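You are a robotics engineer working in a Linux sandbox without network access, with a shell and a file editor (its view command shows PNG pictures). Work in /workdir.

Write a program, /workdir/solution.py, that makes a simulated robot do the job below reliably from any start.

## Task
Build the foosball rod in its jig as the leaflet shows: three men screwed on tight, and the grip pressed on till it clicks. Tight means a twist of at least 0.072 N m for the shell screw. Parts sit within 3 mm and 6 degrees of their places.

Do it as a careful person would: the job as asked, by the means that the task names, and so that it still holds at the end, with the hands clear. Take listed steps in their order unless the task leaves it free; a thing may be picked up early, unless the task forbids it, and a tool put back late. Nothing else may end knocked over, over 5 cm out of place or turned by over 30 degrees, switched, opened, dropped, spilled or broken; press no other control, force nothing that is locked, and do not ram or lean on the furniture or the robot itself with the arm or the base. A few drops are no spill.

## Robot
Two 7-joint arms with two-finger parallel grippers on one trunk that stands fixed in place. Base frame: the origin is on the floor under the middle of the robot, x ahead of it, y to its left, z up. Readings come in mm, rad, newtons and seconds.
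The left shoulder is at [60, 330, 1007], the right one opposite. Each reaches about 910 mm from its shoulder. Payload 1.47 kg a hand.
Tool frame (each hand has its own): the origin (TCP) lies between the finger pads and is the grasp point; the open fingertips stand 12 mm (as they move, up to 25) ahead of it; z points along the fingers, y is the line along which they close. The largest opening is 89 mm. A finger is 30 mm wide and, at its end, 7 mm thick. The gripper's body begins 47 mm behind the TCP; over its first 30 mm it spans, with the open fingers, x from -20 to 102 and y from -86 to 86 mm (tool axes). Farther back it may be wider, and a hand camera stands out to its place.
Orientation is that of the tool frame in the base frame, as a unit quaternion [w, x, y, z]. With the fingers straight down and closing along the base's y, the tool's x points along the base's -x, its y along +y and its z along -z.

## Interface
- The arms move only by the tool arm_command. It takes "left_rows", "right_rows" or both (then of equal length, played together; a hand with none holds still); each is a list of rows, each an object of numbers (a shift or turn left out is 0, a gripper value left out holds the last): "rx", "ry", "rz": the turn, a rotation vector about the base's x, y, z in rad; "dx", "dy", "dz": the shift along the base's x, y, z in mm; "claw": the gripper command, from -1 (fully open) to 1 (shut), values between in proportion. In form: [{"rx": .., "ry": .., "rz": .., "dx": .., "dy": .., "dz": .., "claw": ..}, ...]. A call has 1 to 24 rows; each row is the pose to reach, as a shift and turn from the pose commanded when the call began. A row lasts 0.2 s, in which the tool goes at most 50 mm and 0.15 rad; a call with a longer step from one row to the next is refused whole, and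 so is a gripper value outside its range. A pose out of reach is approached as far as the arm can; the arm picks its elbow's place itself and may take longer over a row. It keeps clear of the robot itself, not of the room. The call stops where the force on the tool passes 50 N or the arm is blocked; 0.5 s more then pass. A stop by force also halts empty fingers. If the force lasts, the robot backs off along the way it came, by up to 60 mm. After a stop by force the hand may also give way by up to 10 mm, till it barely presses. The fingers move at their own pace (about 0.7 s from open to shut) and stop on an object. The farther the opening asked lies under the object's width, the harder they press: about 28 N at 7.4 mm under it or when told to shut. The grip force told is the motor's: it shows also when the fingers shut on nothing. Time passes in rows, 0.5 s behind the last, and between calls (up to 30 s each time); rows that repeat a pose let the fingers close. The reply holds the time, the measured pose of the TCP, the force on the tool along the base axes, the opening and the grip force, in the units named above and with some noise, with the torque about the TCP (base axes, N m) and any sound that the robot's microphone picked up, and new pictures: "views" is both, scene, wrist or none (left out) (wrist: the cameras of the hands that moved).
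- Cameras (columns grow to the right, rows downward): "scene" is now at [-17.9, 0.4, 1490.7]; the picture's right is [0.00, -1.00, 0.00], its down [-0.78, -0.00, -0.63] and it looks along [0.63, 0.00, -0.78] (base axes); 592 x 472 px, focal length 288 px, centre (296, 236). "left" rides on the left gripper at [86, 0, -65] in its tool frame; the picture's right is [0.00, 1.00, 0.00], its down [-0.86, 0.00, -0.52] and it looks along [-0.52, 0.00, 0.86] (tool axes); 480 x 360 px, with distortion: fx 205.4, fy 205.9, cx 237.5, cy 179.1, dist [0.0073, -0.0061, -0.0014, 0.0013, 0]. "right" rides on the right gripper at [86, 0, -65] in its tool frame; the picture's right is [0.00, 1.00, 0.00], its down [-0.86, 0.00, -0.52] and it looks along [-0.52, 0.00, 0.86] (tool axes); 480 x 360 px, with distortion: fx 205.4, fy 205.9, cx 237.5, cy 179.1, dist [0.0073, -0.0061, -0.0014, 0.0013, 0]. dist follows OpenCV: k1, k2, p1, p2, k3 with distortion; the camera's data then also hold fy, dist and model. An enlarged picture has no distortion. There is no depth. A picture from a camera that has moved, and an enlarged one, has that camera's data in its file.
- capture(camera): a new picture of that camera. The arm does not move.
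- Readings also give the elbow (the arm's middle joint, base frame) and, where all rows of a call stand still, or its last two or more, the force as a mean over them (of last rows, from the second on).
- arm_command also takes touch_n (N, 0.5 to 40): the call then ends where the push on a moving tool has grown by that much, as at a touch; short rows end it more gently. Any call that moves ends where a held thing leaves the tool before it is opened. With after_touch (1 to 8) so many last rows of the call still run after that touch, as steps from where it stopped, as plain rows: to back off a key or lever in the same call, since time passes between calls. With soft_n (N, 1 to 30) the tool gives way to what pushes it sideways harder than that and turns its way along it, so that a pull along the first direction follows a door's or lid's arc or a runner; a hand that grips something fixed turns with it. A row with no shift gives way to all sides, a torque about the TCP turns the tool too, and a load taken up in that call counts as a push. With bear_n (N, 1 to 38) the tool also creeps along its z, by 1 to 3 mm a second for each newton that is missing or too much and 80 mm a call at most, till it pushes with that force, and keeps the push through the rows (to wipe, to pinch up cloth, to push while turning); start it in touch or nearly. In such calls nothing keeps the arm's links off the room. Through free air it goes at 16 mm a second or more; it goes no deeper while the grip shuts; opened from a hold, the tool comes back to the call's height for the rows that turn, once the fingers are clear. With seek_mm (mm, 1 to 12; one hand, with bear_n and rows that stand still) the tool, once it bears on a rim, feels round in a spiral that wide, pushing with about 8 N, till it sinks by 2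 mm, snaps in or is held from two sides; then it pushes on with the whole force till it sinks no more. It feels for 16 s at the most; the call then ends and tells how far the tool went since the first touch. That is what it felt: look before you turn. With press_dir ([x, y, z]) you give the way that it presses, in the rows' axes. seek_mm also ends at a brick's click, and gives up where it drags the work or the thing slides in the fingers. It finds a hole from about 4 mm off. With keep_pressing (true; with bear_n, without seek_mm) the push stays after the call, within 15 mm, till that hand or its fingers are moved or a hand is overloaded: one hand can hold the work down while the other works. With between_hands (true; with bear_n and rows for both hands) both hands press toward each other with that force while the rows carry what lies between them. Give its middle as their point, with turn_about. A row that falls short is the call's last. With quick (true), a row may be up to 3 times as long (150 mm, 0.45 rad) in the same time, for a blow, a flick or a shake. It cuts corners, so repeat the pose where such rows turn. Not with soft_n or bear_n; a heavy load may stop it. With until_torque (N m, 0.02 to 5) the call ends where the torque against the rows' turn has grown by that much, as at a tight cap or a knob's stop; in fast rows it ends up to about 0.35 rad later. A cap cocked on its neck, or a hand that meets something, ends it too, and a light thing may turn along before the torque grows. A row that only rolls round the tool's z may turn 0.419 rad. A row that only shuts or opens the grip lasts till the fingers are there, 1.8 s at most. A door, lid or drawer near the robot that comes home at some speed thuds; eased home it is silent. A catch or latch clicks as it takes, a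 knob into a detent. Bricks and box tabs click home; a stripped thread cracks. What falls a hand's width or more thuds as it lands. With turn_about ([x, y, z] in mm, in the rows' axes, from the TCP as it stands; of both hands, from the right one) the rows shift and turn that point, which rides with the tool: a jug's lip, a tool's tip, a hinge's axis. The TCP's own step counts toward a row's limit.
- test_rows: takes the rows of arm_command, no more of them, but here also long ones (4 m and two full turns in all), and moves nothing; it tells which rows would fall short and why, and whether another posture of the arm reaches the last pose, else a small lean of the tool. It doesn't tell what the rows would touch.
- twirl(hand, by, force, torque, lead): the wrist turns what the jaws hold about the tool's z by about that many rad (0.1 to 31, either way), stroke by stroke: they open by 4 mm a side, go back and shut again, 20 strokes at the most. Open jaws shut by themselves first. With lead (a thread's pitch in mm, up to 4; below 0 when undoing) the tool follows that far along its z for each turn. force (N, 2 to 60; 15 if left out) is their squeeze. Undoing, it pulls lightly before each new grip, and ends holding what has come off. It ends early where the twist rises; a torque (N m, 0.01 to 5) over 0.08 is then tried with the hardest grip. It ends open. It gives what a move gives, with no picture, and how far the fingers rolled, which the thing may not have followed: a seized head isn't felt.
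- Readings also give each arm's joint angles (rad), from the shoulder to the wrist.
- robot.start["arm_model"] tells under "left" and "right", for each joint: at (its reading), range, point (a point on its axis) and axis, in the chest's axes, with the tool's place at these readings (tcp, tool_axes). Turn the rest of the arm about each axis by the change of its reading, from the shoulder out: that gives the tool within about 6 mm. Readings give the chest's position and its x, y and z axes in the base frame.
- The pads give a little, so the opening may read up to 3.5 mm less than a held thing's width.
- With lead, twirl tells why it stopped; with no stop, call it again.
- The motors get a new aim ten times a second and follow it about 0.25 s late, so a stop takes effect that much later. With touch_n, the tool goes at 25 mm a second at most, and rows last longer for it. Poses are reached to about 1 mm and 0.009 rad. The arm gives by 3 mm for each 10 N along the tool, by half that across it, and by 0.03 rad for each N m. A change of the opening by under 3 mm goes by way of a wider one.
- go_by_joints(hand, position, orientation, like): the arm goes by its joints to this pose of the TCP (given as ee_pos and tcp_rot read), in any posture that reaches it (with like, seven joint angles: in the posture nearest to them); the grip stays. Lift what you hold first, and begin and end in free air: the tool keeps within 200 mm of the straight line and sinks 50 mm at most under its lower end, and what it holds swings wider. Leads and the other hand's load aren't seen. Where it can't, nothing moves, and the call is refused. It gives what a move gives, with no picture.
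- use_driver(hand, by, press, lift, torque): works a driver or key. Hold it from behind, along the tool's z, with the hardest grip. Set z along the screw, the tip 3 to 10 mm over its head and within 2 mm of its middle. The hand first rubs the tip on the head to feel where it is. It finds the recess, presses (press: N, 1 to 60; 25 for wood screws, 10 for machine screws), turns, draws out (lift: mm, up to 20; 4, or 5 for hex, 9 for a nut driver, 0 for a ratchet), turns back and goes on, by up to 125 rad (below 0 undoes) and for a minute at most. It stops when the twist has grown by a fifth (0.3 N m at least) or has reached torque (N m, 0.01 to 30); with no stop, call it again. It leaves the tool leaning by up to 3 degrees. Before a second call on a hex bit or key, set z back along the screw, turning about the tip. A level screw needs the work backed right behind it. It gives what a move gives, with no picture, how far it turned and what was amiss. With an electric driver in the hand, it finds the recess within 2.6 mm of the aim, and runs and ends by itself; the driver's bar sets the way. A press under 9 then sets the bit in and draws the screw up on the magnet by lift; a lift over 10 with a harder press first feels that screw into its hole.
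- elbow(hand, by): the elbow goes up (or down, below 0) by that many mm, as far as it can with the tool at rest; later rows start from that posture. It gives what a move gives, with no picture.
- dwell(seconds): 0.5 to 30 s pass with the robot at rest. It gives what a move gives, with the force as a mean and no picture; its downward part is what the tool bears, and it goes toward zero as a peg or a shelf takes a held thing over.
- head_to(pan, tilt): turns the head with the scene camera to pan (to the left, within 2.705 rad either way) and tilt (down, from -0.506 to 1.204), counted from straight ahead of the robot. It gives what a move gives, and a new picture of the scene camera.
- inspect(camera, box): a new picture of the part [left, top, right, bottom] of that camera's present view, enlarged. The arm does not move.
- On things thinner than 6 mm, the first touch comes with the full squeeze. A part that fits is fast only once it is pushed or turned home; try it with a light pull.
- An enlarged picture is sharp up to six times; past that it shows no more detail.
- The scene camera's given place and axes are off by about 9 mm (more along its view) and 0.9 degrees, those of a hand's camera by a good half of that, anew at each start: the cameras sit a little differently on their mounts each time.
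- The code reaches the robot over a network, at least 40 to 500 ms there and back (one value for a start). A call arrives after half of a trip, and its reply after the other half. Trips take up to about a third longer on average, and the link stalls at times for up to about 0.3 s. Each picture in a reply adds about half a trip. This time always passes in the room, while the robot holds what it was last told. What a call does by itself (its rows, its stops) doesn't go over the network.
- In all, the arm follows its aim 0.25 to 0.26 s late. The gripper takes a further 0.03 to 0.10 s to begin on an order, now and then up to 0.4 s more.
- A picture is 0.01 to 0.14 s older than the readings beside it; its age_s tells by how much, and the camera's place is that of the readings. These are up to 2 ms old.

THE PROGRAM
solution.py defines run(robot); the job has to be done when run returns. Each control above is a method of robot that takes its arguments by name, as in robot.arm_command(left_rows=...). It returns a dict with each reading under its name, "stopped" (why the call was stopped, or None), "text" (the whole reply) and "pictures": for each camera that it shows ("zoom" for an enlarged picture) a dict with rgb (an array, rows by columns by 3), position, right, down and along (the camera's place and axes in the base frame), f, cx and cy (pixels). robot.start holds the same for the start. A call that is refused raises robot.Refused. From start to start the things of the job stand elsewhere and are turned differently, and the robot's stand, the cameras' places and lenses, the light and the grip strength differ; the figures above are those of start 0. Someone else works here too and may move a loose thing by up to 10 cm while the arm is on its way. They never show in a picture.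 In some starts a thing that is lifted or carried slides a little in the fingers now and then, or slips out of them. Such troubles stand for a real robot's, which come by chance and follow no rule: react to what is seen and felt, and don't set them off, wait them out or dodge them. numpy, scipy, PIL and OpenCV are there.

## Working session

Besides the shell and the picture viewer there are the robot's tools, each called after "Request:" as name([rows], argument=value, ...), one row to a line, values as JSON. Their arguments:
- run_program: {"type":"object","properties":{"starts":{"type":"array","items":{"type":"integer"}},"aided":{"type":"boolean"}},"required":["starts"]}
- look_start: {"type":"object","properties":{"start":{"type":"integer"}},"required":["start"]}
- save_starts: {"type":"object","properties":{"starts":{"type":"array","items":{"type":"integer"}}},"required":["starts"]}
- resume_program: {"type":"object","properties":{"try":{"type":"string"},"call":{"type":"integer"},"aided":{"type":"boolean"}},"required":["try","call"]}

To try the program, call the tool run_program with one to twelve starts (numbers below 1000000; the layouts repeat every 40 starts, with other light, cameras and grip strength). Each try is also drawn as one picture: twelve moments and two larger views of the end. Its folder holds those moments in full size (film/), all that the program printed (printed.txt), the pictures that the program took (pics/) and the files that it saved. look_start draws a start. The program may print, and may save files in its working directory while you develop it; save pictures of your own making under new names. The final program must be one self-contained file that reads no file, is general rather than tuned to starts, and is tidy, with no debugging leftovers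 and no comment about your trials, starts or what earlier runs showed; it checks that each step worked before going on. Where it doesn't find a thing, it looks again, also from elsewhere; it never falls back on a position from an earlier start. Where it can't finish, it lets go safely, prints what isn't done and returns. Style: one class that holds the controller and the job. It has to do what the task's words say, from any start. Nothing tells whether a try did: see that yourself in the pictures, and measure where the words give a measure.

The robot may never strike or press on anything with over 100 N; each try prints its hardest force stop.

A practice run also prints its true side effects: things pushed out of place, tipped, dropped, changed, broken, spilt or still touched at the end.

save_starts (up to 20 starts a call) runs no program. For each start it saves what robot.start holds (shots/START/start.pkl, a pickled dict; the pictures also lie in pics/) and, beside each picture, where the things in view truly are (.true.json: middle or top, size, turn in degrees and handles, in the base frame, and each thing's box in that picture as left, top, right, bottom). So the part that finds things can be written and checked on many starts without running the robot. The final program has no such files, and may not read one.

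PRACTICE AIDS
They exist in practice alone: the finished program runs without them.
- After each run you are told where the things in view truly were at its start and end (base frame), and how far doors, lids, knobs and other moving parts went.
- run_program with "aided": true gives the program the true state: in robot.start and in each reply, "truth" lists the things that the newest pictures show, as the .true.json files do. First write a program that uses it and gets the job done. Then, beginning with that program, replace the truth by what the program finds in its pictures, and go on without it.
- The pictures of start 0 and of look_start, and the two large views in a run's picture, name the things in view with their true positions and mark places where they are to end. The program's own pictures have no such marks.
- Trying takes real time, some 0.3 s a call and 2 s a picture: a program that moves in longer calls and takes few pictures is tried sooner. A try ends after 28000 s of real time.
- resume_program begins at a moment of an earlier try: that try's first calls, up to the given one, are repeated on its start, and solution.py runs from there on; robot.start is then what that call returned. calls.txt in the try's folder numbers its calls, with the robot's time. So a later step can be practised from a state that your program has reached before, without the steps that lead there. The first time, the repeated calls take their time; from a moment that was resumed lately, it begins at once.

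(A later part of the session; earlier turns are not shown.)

```bash
cd /workdir; sed -n 1,370p dev/p4_job.py
```

```text
    # ------------------------------------------------------------ what is where

    def support(self, point):
        """The height of the plate or the table under a point."""
        x, y, _ = self.in_jig(point)
        on_plate = any(a < x < b and c < y < d for (a, b), (c, d), _ in FIXTURES[:2])
        return self.jig[2, 3] - (0 if on_plate else PLATE_THICK)

    def loose(self, *kinds):
        return [thing for thing in self.things if thing.kind in kinds and not thing.done]

    def known_bodies(self):
        return [body for thing in self.things for body in bodies_of(thing.kind, thing.pose)]

    def recognise(self, views, frame, half, covered=()):
        """Adds the things that the views show round a frame's origin and that are not known yet."""
        def add(found):
            self.things += [thing for thing in found if all(
                np.linalg.norm(middle_of(thing) - middle_of(other)) > (9 if other.kind == "screw" else 20)
                for other in self.things)]

        if not self.loose("driver"):
            add(find_drivers(views, frame, half, self.support))
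        add(find_red_parts(views, frame, half, self.support))
        labels = [apply(self.jig, label + corners((-7, 7), (-15, 15), [0])) for label in LABELS]
        add(find_screws(views, frame, half, self.support, self.known_bodies() + labels + list(covered)))

    def survey(self):
        """Finds all that lies loose on the table."""
        self.park(*HANDS)
        views = self.table_views()
        table = shifted(self.jig, -UP * PLATE_THICK)
        self.things = [thing for thing in self.things if thing.done]
        if not any(thing.kind == "rod" for thing in self.things):
            self.things.append(Record(kind="rod", pose=self.jig @ flat(ROD_ON_REST, np.pi / 2), done=False))
        leaflet = find_leaflet(views, table)
        covered = [] if leaflet is None else [apply(leaflet, LEAFLET)]
        self.recognise(views, table @ pose((*np.mean(TABLE, 1), 0)), np.ptp(TABLE, axis=1) / 2, covered)
        fixtures = [apply(self.jig, body) for body in FIXTURE_BODIES]
        self.clutter = find_clutter(views, table, self.known_bodies() + fixtures + covered)
        if leaflet is not None:
            self.clutter = np.vstack([self.clutter, apply(leaflet, LEAFLET_CLOUD)])

    def view_from(self, point, facing, distance):
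        """Brings a hand's camera in front of a point of a surface; gives that hand, or None."""
        obstacles, options = self.obstacles(), []
        for hand, twist, pitch in product(HANDS, np.linspace(-2.4, 2.4, 13), np.linspace(-0.25, 1.25, 7)):
            rotation = tool_axes(outward(hand, point) + twist) @ turn((0, pitch, 0))
            tool = pose(point - rotation @ apply(self.mounts[hand], (0, 0, distance)), rotation)
            frontal = -facing @ rotation @ self.mounts[hand][:3, 2]
            if frontal > 0.35 and within_reach(hand, tool):
                options.append((0.1 * abs(twist) + 0.8 * abs(pitch) - frontal, hand, tool))
        for _, hand, tool in sorted(options, key=lambda option: option[0]):
            if self.clearance(tool, 45, obstacles) > 9:
                self.travel(hand, tool, 45)
                return hand
        return None

    def find(self, kind):
        """The loose things of a kind. Where none is known, the head looks again, then the hands do."""
        if not self.loose(kind):
            self.survey()
        for x, y in product((100, -85), (140, -140, 435, -435)):
            frame, half = self.jig @ pose((x, y, -PLATE_THICK)), np.array([115, 175])
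            hand = not self.loose(kind) and self.view_from(frame[:3, 3], UP, 290)
            if hand:
                self.recognise([self.look(hand, apply(frame, corners(*np.c_[-half, half], [0])))], frame, half)
        if not self.loose(kind):
            raise Trouble(f"no loose {NAMES[kind]} is to be seen")
        return self.loose(kind)

    def refit(self, hand, kind, guess, freedom, margin):
        """The pose of a thing that the hand's camera sees near a guess, and how much of it was seen."""
        points = apply(guess, np.vstack(MODELS[kind].parts))
        view = self.look(hand, (points[:, None] + corners(*[(-margin, margin)] * 2, [0])).reshape(-1, 3))
        if self.held[hand] and gap(self.held_pose(hand), guess) > 1:
            view.hidden += bodies_of(self.held[hand].kind, self.held_pose(hand))
        reaches = [reach for reach in (16, 8, 4, 2, 1, 0.7) if reach <= margin]
        place, share = fit_outline([view], MODELS[kind], guess, freedom, reaches)
        return Record(pose=place, share=share, view=view)

    def look_closely(self, hand, thing):
        """Corrects the pose of a resting thing, which may lie askew on something; gives the view."""
        standing = thing.kind == "screw" and is_standing(thing.pose)
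        freedom = (0.3, 6, 6, 0.001, 0.001, 0.001) if standing else (6, 6, 0.3, 0.003, 0.003, 0.1)
        seen = self.refit(hand, thing.kind, thing.pose, freedom, 12)
        if seen.share < 0.9 and thing.kind in ("back", "front"):
            place, share = fit_outline([seen.view], MODELS[thing.kind], seen.pose, (6, 6, 8, 0.15, 0.15, 0.1), (8, 4, 2, 1))
            if share > seen.share + 0.08:
                seen.pose, seen.share = place, share
        if seen.share < 0.6:
            raise Trouble(f"the {NAMES[thing.kind]} is not where it was")
        thing.pose = seen.pose
        return seen.view

    # ---------------------------------------------------------------- planning

    def clearance(self, tool, opening, obstacles):
        near = obstacles[np.linalg.norm(obstacles - tool[:3, 3], axis=1) < 260]
        boxes, points = hand_boxes(opening), apply(inverse(tool), near)
        inside = np.all((points > boxes[:, 0].min(0) - 10) & (points < boxes[:, 1].max(0) + 10), 1)
        return box_clearance(boxes, points[inside])

    def plan(self, thing, goals=None, square=True, hands=HANDS, obstacles=None):
        """The best grasp that lifts a thing from where it rests and sets it at one of the goals, or None.

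        A goal is a cost and a pose; without goals the thing is only to be lifted.
        """
        goals = [(0, thing.pose)] if goals is None else goals
        obstacles, options = self.obstacles(but=thing) if obstacles is None else obstacles, []
        for cost, tool, width in grasp_options(thing, square):
            failures = sum(max(3 - gap(tool, failed) / 50, 1) for failed in self.failed_grasps
                           if np.linalg.norm((tool - failed)[:3, 3]) < 25)
            for hand in hands:
                if failures < 5 and within_reach(hand, tool):
                    in_hand = held_as(thing, tool)
                    for extra, goal in goals:
                        end = goal @ inverse(in_hand)
                        if within_reach(hand, end):
                            strain = sum(0.15 * abs(wrist_twist(hand, at)) + max(25 - reach_margin(hand, at), 0) / 25
                                         for at in (tool, end))
                            options.append((cost + failures + extra + strain, hand, tool, width, goal, end))
        best = None
        for cost, hand, tool, width, goal, end in sorted(options, key=lambda option: option[0]):
            if best and cost >= best.cost:
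                break
            for play in (14.0, 7.0):
                room = self.clearance(tool, width + play, obstacles)
                total = cost + max(6 - room, 0) / 3 + (14 - play) / 10
                if room > 0.5 and not (best and total >= best.cost) and self.clearance(
                        shifted(end, UP * 12 * square), width + 7, obstacles) > 0.5:
                    best = Record(cost=total, hand=hand, thing=thing, grasp=inverse(thing.pose) @ tool,
                                  width=width, opening=width + play, goal=goal)
        return best

    def free_spots(self, thing):
        """Resting poses with room all round and off the rod's line, those on the plate or nearby first."""
        obstacles = self.obstacles(but=thing)
        height = self.in_jig(thing.pose[:3, 3])[2] + self.jig[2, 3] - self.support(thing.pose[:3, 3])
        spots = [(-58, y + 17 * way, 0, way * np.pi / 2) for y, way in product((-95, 95), (-1, 1))
                 if thing.kind in ("back", "front")]
        yaws = (np.pi / 2,) if thing.kind == "grip" else np.arange(4) * np.pi / 2
        spots += sorted(product(range(-170, 200, 15), range(-570, 600, 30), [-PLATE_THICK], yaws),
                        key=lambda spot: np.linalg.norm(self.in_jig(middle_of(thing)) - spot[:3]))
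        trees = {z: cKDTree(obstacles[obstacles[:, 2] > self.jig[2, 3] + z + 1][:, :2]) for z in (0, -PLATE_THICK)}
        lean = pose((0, 0, 0), turn(-UP * yaw_of(thing.pose)) @ thing.pose[:3, :3]) if thing.kind == "screw" else (
            TIP_DOWN if thing.kind == "driver" else pose())
        for x, y, z, yaw in spots:
            spot = self.jig @ flat((x, y, z + RESTING_HEIGHT.get(thing.kind, height + PLATE_THICK)), yaw) @ lean
            points = apply(spot, CLOUDS[thing.kind][::7])
            across, along, _ = self.in_jig(points).T
            if (np.abs(across).min() > (45 if z else 30) and across.min() > TABLE[0][0] + 10
                    and np.abs(along).max() < TABLE[1][1] - 15 and trees[z].query(points[:, :2])[0].min() > 14):
                yield spot

    # ---------------------------------------------------------------- handling

    def set_opening(self, opening, *hands):
        self.call("arm_command", **{hand + "_rows": [make_row(pose(), pose(), opening)] for hand in hands})

    def nudge(self, hand, shift, step=5.0, **options):
        """A straight shift from the pose last commanded, without a turn."""
        count = min(int(np.linalg.norm(shift) / step) + 1, 24)
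        rows = [make_row(pose(), pose(np.multiply(shift, (i + 1) / count))) for i in range(count)]
        return self.call("arm_command", **{hand + "_rows": rows}, **options)["stopped"]

    def settle(self, hand, goal, tolerance, point=(0, 0, 25), axes=(1, 1, 0.5)):
        """Corrects the pose until a point of the tool is where it should be."""
        for attempt in range(10):
            tool = self.tool(hand)
            error = apply(goal, point) - apply(tool, point)
            twist = turn_vector(goal[:3, :3] @ tool[:3, :3].T)
            askew = np.abs(twist).max() > 0.007 + 0.001 * attempt
            if np.linalg.norm(error * axes) < tolerance * (1 + attempt / 10) and not askew:
                return
            if self.force(hand) @ unit(error) < -6:
                return
            rotation = turn(0.6 * twist * askew)
            shift = 0.7 * error - (rotation - np.eye(3)) @ tool[:3, :3] @ point
            self.call("arm_command", **{hand + "_rows": [make_row(pose(), pose(shift, rotation))] * 2})

    def pick(self, plan):
        hand, thing = plan.hand, plan.thing
        self.failed_grasps.append(thing.pose @ plan.grasp)
        self.travel(hand, raised(hand, thing.pose @ plan.grasp, 50), plan.opening)
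        self.look_closely(hand, thing)
        tool = thing.pose @ plan.grasp
        self.go({hand: shifted(tool, UP * 18)}, step=20)
        self.settle(hand, shifted(tool, UP * 18), 1.0)
        touched = self.nudge(hand, tool[:3, 3] + UP * 2 - self.tool(hand)[:3, 3], touch_n=4)
        if gap(self.tool(hand), tool) > 5:
            self.nudge(hand, UP * 30, step=10)
            raise Trouble(f"the fingers landed on something at the {NAMES[thing.kind]}")
        if not touched:
            self.settle(hand, tool, 0.6, axes=(0.7, 0.7, 1))
        self.set_opening(0, hand)
        if not -3.5 < self.opening(hand) - plan.width < 3:
            raise Trouble(f"the fingers did not get the {NAMES[thing.kind]}")
        self.failed_grasps.pop()
        thing.in_hand = pose(apply(inverse(self.tool(hand)), thing.pose[:3, 3]) * (1, 0, 1), held_as(thing, tool)[:3, :3])
        thing.gripped_width, self.held[hand] = self.opening(hand), thing
        if thing.kind == "driver" and self.driver_home is None:
            self.driver_home = thing.pose
        self.nudge(hand, UP * 25, step=10)
        self.check_load()

    def held_pose(self, hand):
        return self.tool(hand) @ self.held[hand].in_hand

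    def carry(self, hand, place):
        self.travel(hand, place @ inverse(self.held[hand].in_hand))

    def look_in_hand(self, hand):
        thing = self.held[hand]
        model, freedom, margin = IN_HAND[thing.kind]
        seen = self.refit(hand, model, self.held_pose(hand), freedom, margin)
        if seen.share < 0.6:
            raise Trouble(f"the {NAMES[thing.kind]} has shifted in the fingers")
        thing.in_hand = inverse(self.tool(hand)) @ seen.pose

    def let_go(self, hand, play=7.0):
        thing = self.held[hand]
        thing.pose, self.held[hand] = self.held_pose(hand), None
        self.set_opening(thing.gripped_width + 1 + play, hand)
        self.nudge(hand, UP * 45, step=10)

    def put_down(self, hand, place):
        thing = self.held[hand]
        self.carry(hand, shifted(place, UP * 12))
        self.nudge(hand, -UP * 18, step=3, touch_n=2.5)
        self.let_go(hand)
        thing.pose = place
        if place is self.driver_home:
            self.driver_home = None

    def set_aside(self, things, **use):
        """Moves one of the things to a spot from where it can be taken up for a use, as given to plan."""
        plans = []
        for thing in things:
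            obstacles = self.obstacles(but=thing)
            onward = ((self.plan(Record(kind=thing.kind, pose=spot), obstacles=obstacles, **use), spot)
                      for spot in self.free_spots(thing))
            spots = list(islice(((plan.cost, spot) for plan, spot in onward if plan), 12))
            plans.append(self.plan(thing, spots, False))
        plan = cheapest(plans)
        if plan is None:
            raise Trouble(f"the {NAMES[things[0].kind]} cannot be gripped where it lies")
        self.pick(plan)
        self.put_down(plan.hand, plan.goal)

    def fetch(self, kind, **use):
        """Takes up a thing for a use, with a change of grip or of hand if need be."""
        for _ in range(2):
            plan = cheapest(self.plan(thing, **use) for thing in self.find(kind))
            if plan:
                self.pick(plan)
                return plan
            self.set_aside(self.loose(kind), **use)
        raise Trouble(f"no {NAMES[kind]} can be taken up")

    def slide_in(self, hand, place, way, rim, pecks, point=(0, 0, 0)):
        """Brings the held part to its place along a direction; where it lands on a rim, it tries beside."""
        thing = self.held[hand]
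        goal = place @ inverse(thing.in_hand)

        def push(length, force):
            self.nudge(hand, way * length, step=1.5, touch_n=force)
            self.check_load()
            return way @ (goal - self.tool(hand))[:3, 3]

        self.go({hand: shifted(goal, -way * (rim + 3))}, step=10)
        for offset in pecks @ np.linalg.svd(way[None])[2][1:]:
            self.settle(hand, shifted(goal, offset - way * (rim + 2.5)), 0.4,
                        apply(thing.in_hand, point), 1 - 0.6 * np.abs(way))
            short = push(rim + 5, 3)
            if 0.4 * rim < short < rim - 1:
                short = push(short + 2, 6)
            if short < rim / 2:
                return True
            self.nudge(hand, -way * (rim + 3 - short))
        self.nudge(hand, -way * 10)
        return False

    def feel_height(self, hand, point, force, opening=0.0):
        """Lowers the fingertips on a spot; gives how much higher than the point they met something."""
        tool = pose(point + UP * finger_reach(opening), self.tool(hand)[:3, :3])
        tool = shifted(tool, UP * (point[2] - self.lowest(hand, tool) + 0.25))
        self.go({hand: shifted(tool, UP * 16)}, opening=opening, hold=3)
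        self.nudge(hand, -UP * 24, step=2, touch_n=force)
        height = self.tool(hand)[2, 3] - tool[2, 3]
        self.nudge(hand, UP * 30, step=15)
        return height

    # ------------------------------------------------------------------ shells

    def home(self, nest):
        return self.jig @ pose((0, nest, SHELL_THICK))

    def tuck_in(self, hand, home):
        """Dips a corner of the held back shell into its nest, slides it to the rails and levels it."""
        axes = home[:3, :3]
        tilted = home @ pose(NEST_CORNER, turn(NEST_TILT)) @ pose(-NEST_CORNER) @ inverse(self.held[hand].in_hand)
        for inset in (2.5, 4.0):
            start = shifted(tilted, axes @ (-inset - 0.5, -inset, 6))
            self.go({hand: start}, step=10)
            self.settle(hand, start, 0.8)
            self.nudge(hand, -UP * 9, step=1.5, touch_n=2.5)
            if (self.tool(hand) - tilted)[2, 3] < 2.4:
                for axis in (1, 0):
                    self.nudge(hand, axes[:, axis] * 9, step=1, touch_n=3)
                rows = [make_row(pose(), pose(axes @ (0.6, 0.6, 0), turn(axes @ NEST_TILT * -share)))
                        for share in np.linspace(0, 1, 7)]
                corner = apply(self.held_pose(hand), NEST_CORNER) - self.tool(hand)[:3, 3]
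                self.call("arm_command", **{hand + "_rows": rows}, turn_about=corner.tolist(), touch_n=8)
                self.nudge(hand, -UP * 8, step=1, touch_n=5)
                self.check_load()
                if (self.held_pose(hand) - home)[2, 3] < 2.0:
                    return True
            self.nudge(hand, UP * 8, step=3)
        return False

    def seat_shell(self, kind, nest):
        home = self.home(nest)
        taken = cKDTree(apply(home, CLOUDS[kind]))
        for thing in self.loose("back", "front", "grip", "screw"):
            if taken.query(apply(thing.pose, CLOUDS[thing.kind]))[0].min() < 12:
                self.set_aside([thing], goals=self.goals_of(thing.kind))
        plan = self.fetch(kind, goals=[(0, home)])
        hand, shell = plan.hand, plan.thing
        for pecks in PECKS:
            self.carry(hand, shifted(home, UP * 30 + self.jig[:3, 1] * 65 * (-np.sign(nest) or SIDE[hand])))
            self.look_in_hand(hand)
            self.go({hand: shifted(home, UP * 30) @ inverse(shell.in_hand)})
            if self.tuck_in(hand, home) if kind == "back" else self.slide_in(hand, home, -UP, 6.0, pecks):
                break
        else:
            raise Trouble(f"the {NAMES[kind]} does not sink into its place")
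        self.let_go(hand)
        seen = self.refit(hand, kind, home, (2, 2, 2, 0.1, 0.1, 0.05), 8)
        error = inverse(home) @ seen.pose
        if (seen.share < 0.6 or np.abs(error[:2, 3]).max() > 3 or np.abs(turn_vector(error[:3, :3])).max() > 0.06
                or kind == "front" and self.feel_height(hand, apply(home, (-2, 0, SHELL_THICK)), 10) > 2.0):
            shell.pose = flat(seen.pose[:3, 3], yaw_of(seen.pose))
            self.set_aside([shell], goals=[(0, home)])
            raise Trouble(f"the {NAMES[kind]} did not lie flat in its place")
        shell.pose, shell.done = home, True

    # --------------------------------------------------------------------- rod

    def rod_home(self):
        return self.jig @ flat((0, STOP_FACE - ROD_LENGTH / 2, SHELL_THICK), np.pi / 2)

    def goals_of(self, kind):
        if kind == "grip":
            return [(0, self.rod_home() @ pose((-(ROD_LENGTH + GRIP_LENGTH) / 2 - 10, 0, 0)))]
        if kind == "screw":
            return self.screw_goals(NESTS[1])
        return [(0, self.home(nest)) for nest in NESTS]

    def make_room(self):
        """Moves aside what the rod would cover or hem in."""
        rod = apply(self.rod_home(), CLOUDS["rod"])
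        for thing in self.loose("front", "grip", "screw"):
            x, y, z = self.in_jig(apply(thing.pose, CLOUDS[thing.kind])).T
            distance = np.abs(x[np.abs(y) < ROD_LENGTH / 2 + 12]).min(initial=99)
            if distance < (32 if z.max() > 2 else 13) or distance < 40 and not self.plan(
                    thing, square=False, obstacles=np.vstack([self.obstacles(but=thing), rod])):
                self.set_aside([thing], goals=self.goals_of(thing.kind))
```

```bash
cd /workdir; sed -n 371,720p dev/p4_job.py
```

```text
    def rod_grasp(self, hand, rod, roll):
        """Where along the rod a hand has most room: its poses where the rod lies and in the jig."""
        obstacles, options = self.obstacles(but=rod), []
        for along in np.arange(310, 391, 10) * SIDE[hand]:
            tools = [place @ pose((along, 0, 0), tool_axes((hand == "right") * np.pi, (-angle, 0, 0)))
                     @ pose((0, 0, 8.5 - finger_reach(2 * ROD_RADIUS)))
                     for place, angle in ((rod.pose, roll), (self.rod_home(), 0))]
            room = min(self.clearance(tools[0], 34, obstacles), self.clearance(tools[1], 26, obstacles))
            if min(reach_margin(hand, tool) for tool in tools) > 15:
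                options.append((min(room, 8) - abs(abs(along) - 340) / 100, tools))
        return max(options, key=lambda option: option[0], default=(None, None))[1]

    def lay_rod(self):
        self.make_room()
        rod, along = self.loose("rod")[0], self.jig[:3, 1]
        for roll in np.arange(0, 0.6, 0.06):
            grasps = {hand: self.rod_grasp(hand, rod, roll) for hand in HANDS}
            if all(grasps.values()):
                break
        else:
            raise Trouble("the rod is out of reach")
        starts, ends = ({hand: grasps[hand][i] for hand in HANDS} for i in (0, 1))

        def both(poses, shift):
            return {hand: shifted(poses[hand], shift) for hand in HANDS}

        for hand in HANDS:
            self.travel(hand, raised(hand, starts[hand], 50), 36, alone=False)
        seen = self.refit("left", "bumper", rod.pose, (8, 2, 0.5, 0.001, 0.001, 0.001), 16)
        if seen.share < 0.5 or gap(seen.pose, rod.pose) > 5:
            raise Trouble("the rod is not where it was")
        self.go(both(starts, UP * 20), step=15, hold=1)
        for hand in HANDS:
            self.settle(hand, shifted(starts[hand], UP * 20), 1.0)
        self.move(starts, step=5, touch_n=5)
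        if any(gap(self.tool(hand), starts[hand]) > 5 for hand in HANDS):
            raise Trouble("the fingers landed on something at the rod")
        for hand in HANDS:
            self.settle(hand, starts[hand], 0.7)
        self.set_opening(0, *HANDS)
        if any(abs(self.opening(hand) - 2 * ROD_RADIUS) > 3 for hand in HANDS):
            raise Trouble("the fingers did not get the rod")
        for hand in HANDS:
            self.held[hand] = Record(kind="rod", pose=rod.pose, in_hand=inverse(self.tool(hand)) @ rod.pose,
                                     gripped_width=self.opening(hand))
        self.go(both(starts, UP * 38), step=10)
        self.go(both(ends, UP * 28 - along * 8), step=15)
        self.go(both(ends, UP * 10 - along * 8), step=8, hold=1)
        if not self.move(both(ends, UP * 10 + along * 20), step=1.5, touch_n=4):
            raise Trouble("the rod does not meet the stop")
        ends = {hand: shifted(ends[hand], along * (along @ (self.tool(hand) - ends[hand])[:3, 3] - 0.4)) for hand in HANDS}
        for hand in HANDS:
            self.settle(hand, shifted(ends[hand], UP * 8), 0.6)
        self.move(both(ends, -UP * 2), step=1.5, touch_n=5)
        self.held = dict.fromkeys(HANDS)
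        self.set_opening(26, *HANDS)
        self.go({hand: shifted(self.tool(hand), UP * 50) for hand in HANDS}, step=15)
        seen = self.refit("left", "bumper", self.rod_home(), (8, 2, 2, 0.001, 0.001, 0.001), 8)
        if seen.share < 0.5 or gap(seen.pose, self.rod_home()) > 4:
            raise Trouble("the rod does not lie in the grooves against the stop")
        rod.pose, rod.done = self.rod_home(), True

    # ------------------------------------------------------------------ screws

    def screw_goals(self, nest):
        hole = apply(self.home(nest), HOLE)
        return [(0, pose(hole - UP * 8, turn(UP * angle) @ STANDING)) for angle in np.arange(12) * np.pi / 6]

    def locate_hole(self, hand, nest):
        """The top of a man's screw hole, as this hand's camera sees it."""
        seen = self.refit(hand, "front", shifted(self.home(nest), UP * 0.7), (1.5, 1.5, 0.05, 0.001, 0.001, 0.02), 6)
        if seen.share < 0.5:
            raise Trouble("the man is not to be seen in his nest")
        return apply(seen.pose, HOLE)

    def stand_over(self, nest):
        """Takes the nearer hand over a man's screw hole; gives that hand and the hole."""
        hole = apply(self.home(nest), HOLE)
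        tools = {hand: pose(hole + UP * finger_reach(17), tool_axes(outward(hand, hole))) for hand in HANDS}
        hand = max(HANDS, key=lambda hand: reach_margin(hand, tools[hand]))
        self.travel(hand, raised(hand, tools[hand], 35), 30)
        return hand, self.locate_hole(hand, nest)

    def insert_screw(self, nest):
        plan = self.fetch("screw", goals=self.screw_goals(nest))
        hand, screw = plan.hand, plan.thing
        for pecks in PECKS:
            self.carry(hand, shifted(plan.goal, UP * 16))
            self.look_in_hand(hand)
            if self.slide_in(hand, pose(self.locate_hole(hand, nest) - UP * 12, plan.goal[:3, :3]), -UP, 12.0, pecks):
                break
        else:
            raise Trouble("the screw does not go into its hole")
        self.let_go(hand)
        hand, hole = self.stand_over(nest)
        if not -6 < self.feel_height(hand, hole + UP * (SCREW_LENGTH - SHELL_THICK), 3) < 6:
            raise Trouble("the screw does not stand in its hole")
        screw.done = True

    def run_down(self, nest):
        """Turns a screw down to the shell with the fingers."""
        hand, hole = self.stand_over(nest)
        hole[2] += self.feel_height(hand, hole, 3, opening=17)
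        tool = pose(hole + UP * finger_reach(17), tool_axes(outward(hand, hole)))
        for index, (clear, by, lead) in enumerate([(5.0, 18.8, 0.6), (3.0, 18.8, 0.5)] + [(1.5, 9.0, 0.01)] * 5):
            self.go({hand: shifted(tool, UP * 16)}, opening=17, hold=2)
            self.go({hand: shifted(tool, UP * clear)}, step=4)
            self.settle(hand, shifted(tool, UP * clear), 0.6, axes=(0.7, 0.7, 1))
            firm = {"force": 60, "torque": 0.1} if index >= 2 else {}
            seated = self.call("twirl", hand=hand, by=by, lead=lead, **firm)["stopped"]
            self.nudge(hand, UP * 15)
            self.go({hand: shifted(tool, UP * 20)})
            if firm:
                proud = self.feel_height(hand, hole, 3) - HEAD_HEIGHT
                if proud < 0.7 and seated:
                    break
        if not -1.5 < proud < 1.2:
            raise Trouble("the screw's head has not come down on the shell")

    def driver_tip(self, hand):
        return apply(self.held_pose(hand), DRIVER_TIP)

    def twist_felt(self, hand, head):
        """The torque that the screw puts up against the screwdriver; a high one is read several times."""
        values = []
        while True:
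            arm = (head - self.tool(hand)[:3, 3]) / 1000
            values.append(self.readings[hand + "_ft_torque"][2] - np.cross(arm, self.force(hand))[2])
            if len(values) == 6 or abs(np.mean(values)) < 0.4 * TWIST:
                return np.mean(values)
            self.call("dwell", seconds=0.5)

    def turn_driver(self, hand, head, angle):
        """Circles clockwise round a screw while pressing the screwdriver into it."""
        angles = np.linspace(0, angle, int(abs(angle) / 0.04) + 2)[1:]
        self.call("arm_command", **{hand + "_rows": [make_row(pose(), flat((0, 0, 0), -a)) for a in angles]},
                  bear_n=10, press_dir=[0, 0, -1], keep_pressing=True,
                  turn_about=(head - self.tool(hand)[:3, 3]).tolist())
        self.check_load()

    def sweep(self, hand, head, last):
        """Turns the screw until the fingers point to an azimuth; tells whether it became tight on the way."""
        twist = 0.0
        for _ in range(14):
            left = wrap(azimuth_of(self.tool(hand)) - last)
            if left < 0.08 or twist >= TWIST:
                break
            self.turn_driver(hand, head, min(left, 0.3 if twist < 0.7 * TWIST else 0.2))
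            if np.linalg.norm(self.driver_tip(hand) - head) > 7 or np.hypot(*self.force(hand)[:2]) > 5:
                break
            twist = self.twist_felt(hand, head)
        if twist > 0.4 * TWIST:
            self.turn_driver(hand, head, -min(twist / WIND_UP, 0.2))
        return twist >= TWIST

    def set_driver(self, hand, nest, azimuth):
        """Sets the screwdriver's tip into the screw's recess, and gives that place."""
        driver, head = self.held[hand], apply(self.home(nest), HOLE) + UP * HEAD_HEIGHT
        for _ in range(3):
            self.circle(hand, apply(self.jig, (-55, nest + 70 * (-np.sign(nest) or SIDE[hand]), 42)), outward(hand, head))
            self.look_in_hand(hand)
            blade = self.refit(hand, "blade", self.held_pose(hand), (0.1, 0.3, 0.3, 0.001, 0.012, 0.012), 2.5)
            if blade.share > 0.6:
                driver.in_hand = inverse(self.tool(hand)) @ blade.pose
            self.circle(hand, head + UP * 12, azimuth)
            head = self.locate_hole(hand, nest) + UP * HEAD_HEIGHT
            self.circle(hand, head + UP * 5, azimuth)
            self.settle(hand, driving_pose(driver.in_hand, head + UP * 4, azimuth), 0.5, apply(driver.in_hand, DRIVER_TIP))
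            self.nudge(hand, -UP * 14, step=1, touch_n=3)
            early = self.driver_tip(hand)[2] - head[2]
            if abs(early) < 2.5:
                return head
            driver.in_hand = driver.in_hand @ pose((early * (1 if early > 0 else 0.5), 0, 0))
            self.nudge(hand, UP * 14)
        raise Trouble("the screwdriver's tip does not find the screw")

    def draw_driver(self, hand, head):
        """Takes the push off and lifts the tip out of the recess, rocking it where it sticks."""
        clear = self.driver_tip(hand)[2] + 4.5
        self.nudge(hand, UP * 16, step=2, touch_n=3)
        for _ in range(8):
            if self.driver_tip(hand)[2] > clear:
                return
            slack = np.clip(self.twist_felt(hand, head) / WIND_UP, -0.15, 0.15)
            rows = [make_row(pose(), flat(UP * 0.35 * i, slack * min(i / 3, 1) + 0.04 * np.sin(i * np.pi / 3)))
                    for i in range(1, 25)]
            self.call("arm_command", **{hand + "_rows": rows}, touch_n=3,
                      turn_about=(head - self.tool(hand)[:3, 3]).tolist())
        raise Trouble("the screwdriver sticks in the screw")

    def hold_upright(self, hand, head, upright):
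        """Swings the screwdriver between lying level and standing high over a screw."""
        heading = outward(hand, head)
        standing = driving_pose(self.held[hand].in_hand, head + UP * 65, heading)
        level = pose(standing[:3, 3] - turn(UP * heading)[:, 0] * 120, tool_axes(heading))
        if upright:
            self.travel(hand, level)
            self.swing_to(hand, standing, wrist_bend=-0.7)
        else:
            self.nudge(hand, UP * 25, step=8)
            self.circle(hand, head + UP * 45, heading)
            self.swing_to(hand, level)

    def circle(self, hand, tip, azimuth):
        """Brings the upright screwdriver's tip to a point, with the hand going round it."""
        start, first, in_hand = self.driver_tip(hand), azimuth_of(self.tool(hand)), self.held[hand].in_hand
        change = wrap(azimuth - first)
        count = min(int(max(abs(change) / 0.1, np.linalg.norm(tip - start) / 15)) + 3, 23)
        self.follow(hand, [driving_pose(in_hand, start + share * (tip - start), first + share * change)
                           for share in np.r_[np.linspace(0, 1, count + 1)[1:], 1]])
        self.check_load()

    def tighten(self, nest):
        head = apply(self.home(nest), HOLE) + UP * HEAD_HEIGHT
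        spans = {hand: driving_span(hand, head) for hand in HANDS}
        hands = [hand for hand in HANDS if spans[hand] > min(max(spans.values()), 1.0) - 0.07]
        plan = self.fetch("driver", hands=hands)
        hand, driver, heading = plan.hand, plan.thing, outward(plan.hand, head)
        self.hold_upright(hand, head, True)
        try:
            for _ in range(SWEEPS):
                head = self.set_driver(hand, nest, heading + spans[hand])
                tight = self.sweep(hand, head, heading - spans[hand])
                self.draw_driver(hand, head)
                if tight:
                    break
            else:
                raise Trouble("the screw does not get tight")
            self.locate_hole(hand, nest)
        finally:
            if self.held[hand]:
                self.hold_upright(hand, head, False)
        tool = self.driver_home @ inverse(driver.in_hand)
        reachable = within_reach(hand, tool) and self.clearance(tool, HANDLE_WIDTH + 8, self.obstacles()) > 0.5
        self.put_down(hand, self.driver_home if reachable else driver.pose)

    def return_driver(self):
        if self.driver_home is not None:
            plan = self.fetch("driver", goals=[(0, self.driver_home)], square=False)
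            self.put_down(plan.hand, plan.goal)

    # -------------------------------------------------------------------- grip

    def find_mouth(self, grip):
        """Looks at the grip's ends, and turns its frame so that x points to the open one."""
        contrasts = [0.1, 0.1]
        for index in (0, 1):
            end = flat((0, 0, 0), index * np.pi) @ pose((GRIP_LENGTH / 2, 0, 0))
            hand = self.view_from((grip.pose @ end)[:3, 3], (grip.pose @ end)[:3, 0], 190)
            if hand:
                view = self.look_closely(hand, grip)
                contrasts[index] = bore_contrast(view, grip.pose @ end)
        if contrasts[0] == contrasts[1]:
            raise Trouble("the grip's open end is not to be seen")
        grip.pose = grip.pose @ flat((0, 0, 0), np.argmax(contrasts) * np.pi)

    def press_grip(self):
        rod = self.rod_home()
        along, mouth = rod[:3, 0], (GRIP_LENGTH / 2, 0, 0)
        for grip in self.find("grip"):
            self.find_mouth(grip)
        plan = self.fetch("grip", goals=self.goals_of("grip"))
        hand, grip = plan.hand, plan.thing
        for pecks in PECKS:
            self.carry(hand, plan.goal)
            self.look_in_hand(hand)
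            if self.slide_in(hand, plan.goal @ pose((20, 0, 0)), along, 11.0, pecks, mouth):
                break
        else:
            raise Trouble("the grip does not go on the rod")
        self.heard = ""
        self.nudge(hand, along * (GRIP_DEPTH - 14), step=4, touch_n=8)
        for _ in range(8):
            if self.heard or -self.force(hand) @ along > 22:
                break
            self.nudge(hand, along * 3, step=1)
        depth = apply(inverse(rod), apply(self.held_pose(hand), mouth))[0] + ROD_LENGTH / 2
        self.nudge(hand, -along * max(-self.force(hand) @ along, 0) * 0.2)
        if not self.heard and not self.nudge(hand, -along * (depth + 15), step=4, touch_n=8):
            raise Trouble("the grip has not clicked home")
        self.let_go(hand)
        if depth < GRIP_DEPTH - 5:
            raise Trouble("the grip sticks part of the way")
        grip.done = True

    # --------------------------------------------------------------------- job

    def prepare(self):
        self.park(*HANDS)
        self.locate_jig()
        for hand in HANDS:
            self.calibrate(hand)
        self.survey()

    def free_hands(self):
        """Puts back whatever the hands hold and lifts them clear."""
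        for hand in HANDS:
            if self.held[hand]:
                self.put_down(hand, self.held[hand].pose)
            elif self.readings[hand + "_grasp_force"] > 5 and self.opening(hand) > 3:
                self.set_opening(self.opening(hand) + 8, hand)
                self.nudge(hand, UP * 45, step=10)

    def attempt(self, name, step):
        for tries in range(ATTEMPTS):
            try:
                if tries:
                    self.free_hands()
                    if self.jig is not None:
                        self.survey()
                step()
                return True
            except (Trouble, self.robot.Refused) as trouble:
                print(f"{name}: {trouble}")
        return False

    def steps(self):
        right, middle, left = ((name, nest) for name, nest in zip(("right", "middle", "left"), NESTS))
        yield "finding the jig", self.prepare
        for name, nest in (left, middle, right):
            yield f"the {name} back shell", partial(self.seat_shell, "back", nest)
        yield "the rod", self.lay_rod
        for name, nest in (right, middle, left):
            yield f"the {name} front shell", partial(self.seat_shell, "front", nest)
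        for name, nest in (middle, left, right):
            yield f"inserting the {name} screw", partial(self.insert_screw, nest)
            yield f"running down the {name} screw", partial(self.run_down, nest)
            yield f"tightening the {name} screw", partial(self.tighten, nest)
        yield "putting the screwdriver back", self.return_driver
        yield "the grip", self.press_grip

    def run(self):
        steps = list(self.steps())
        while steps and self.attempt(*steps[0]):
            steps.pop(0)
        try:
            self.free_hands()
            self.park(*HANDS)
        except (Trouble, self.robot.Refused) as trouble:
            print(f"clearing the hands: {trouble}")
        print("Not done: " + "; ".join(name for name, _ in steps) if steps else "The rod is built.")
```

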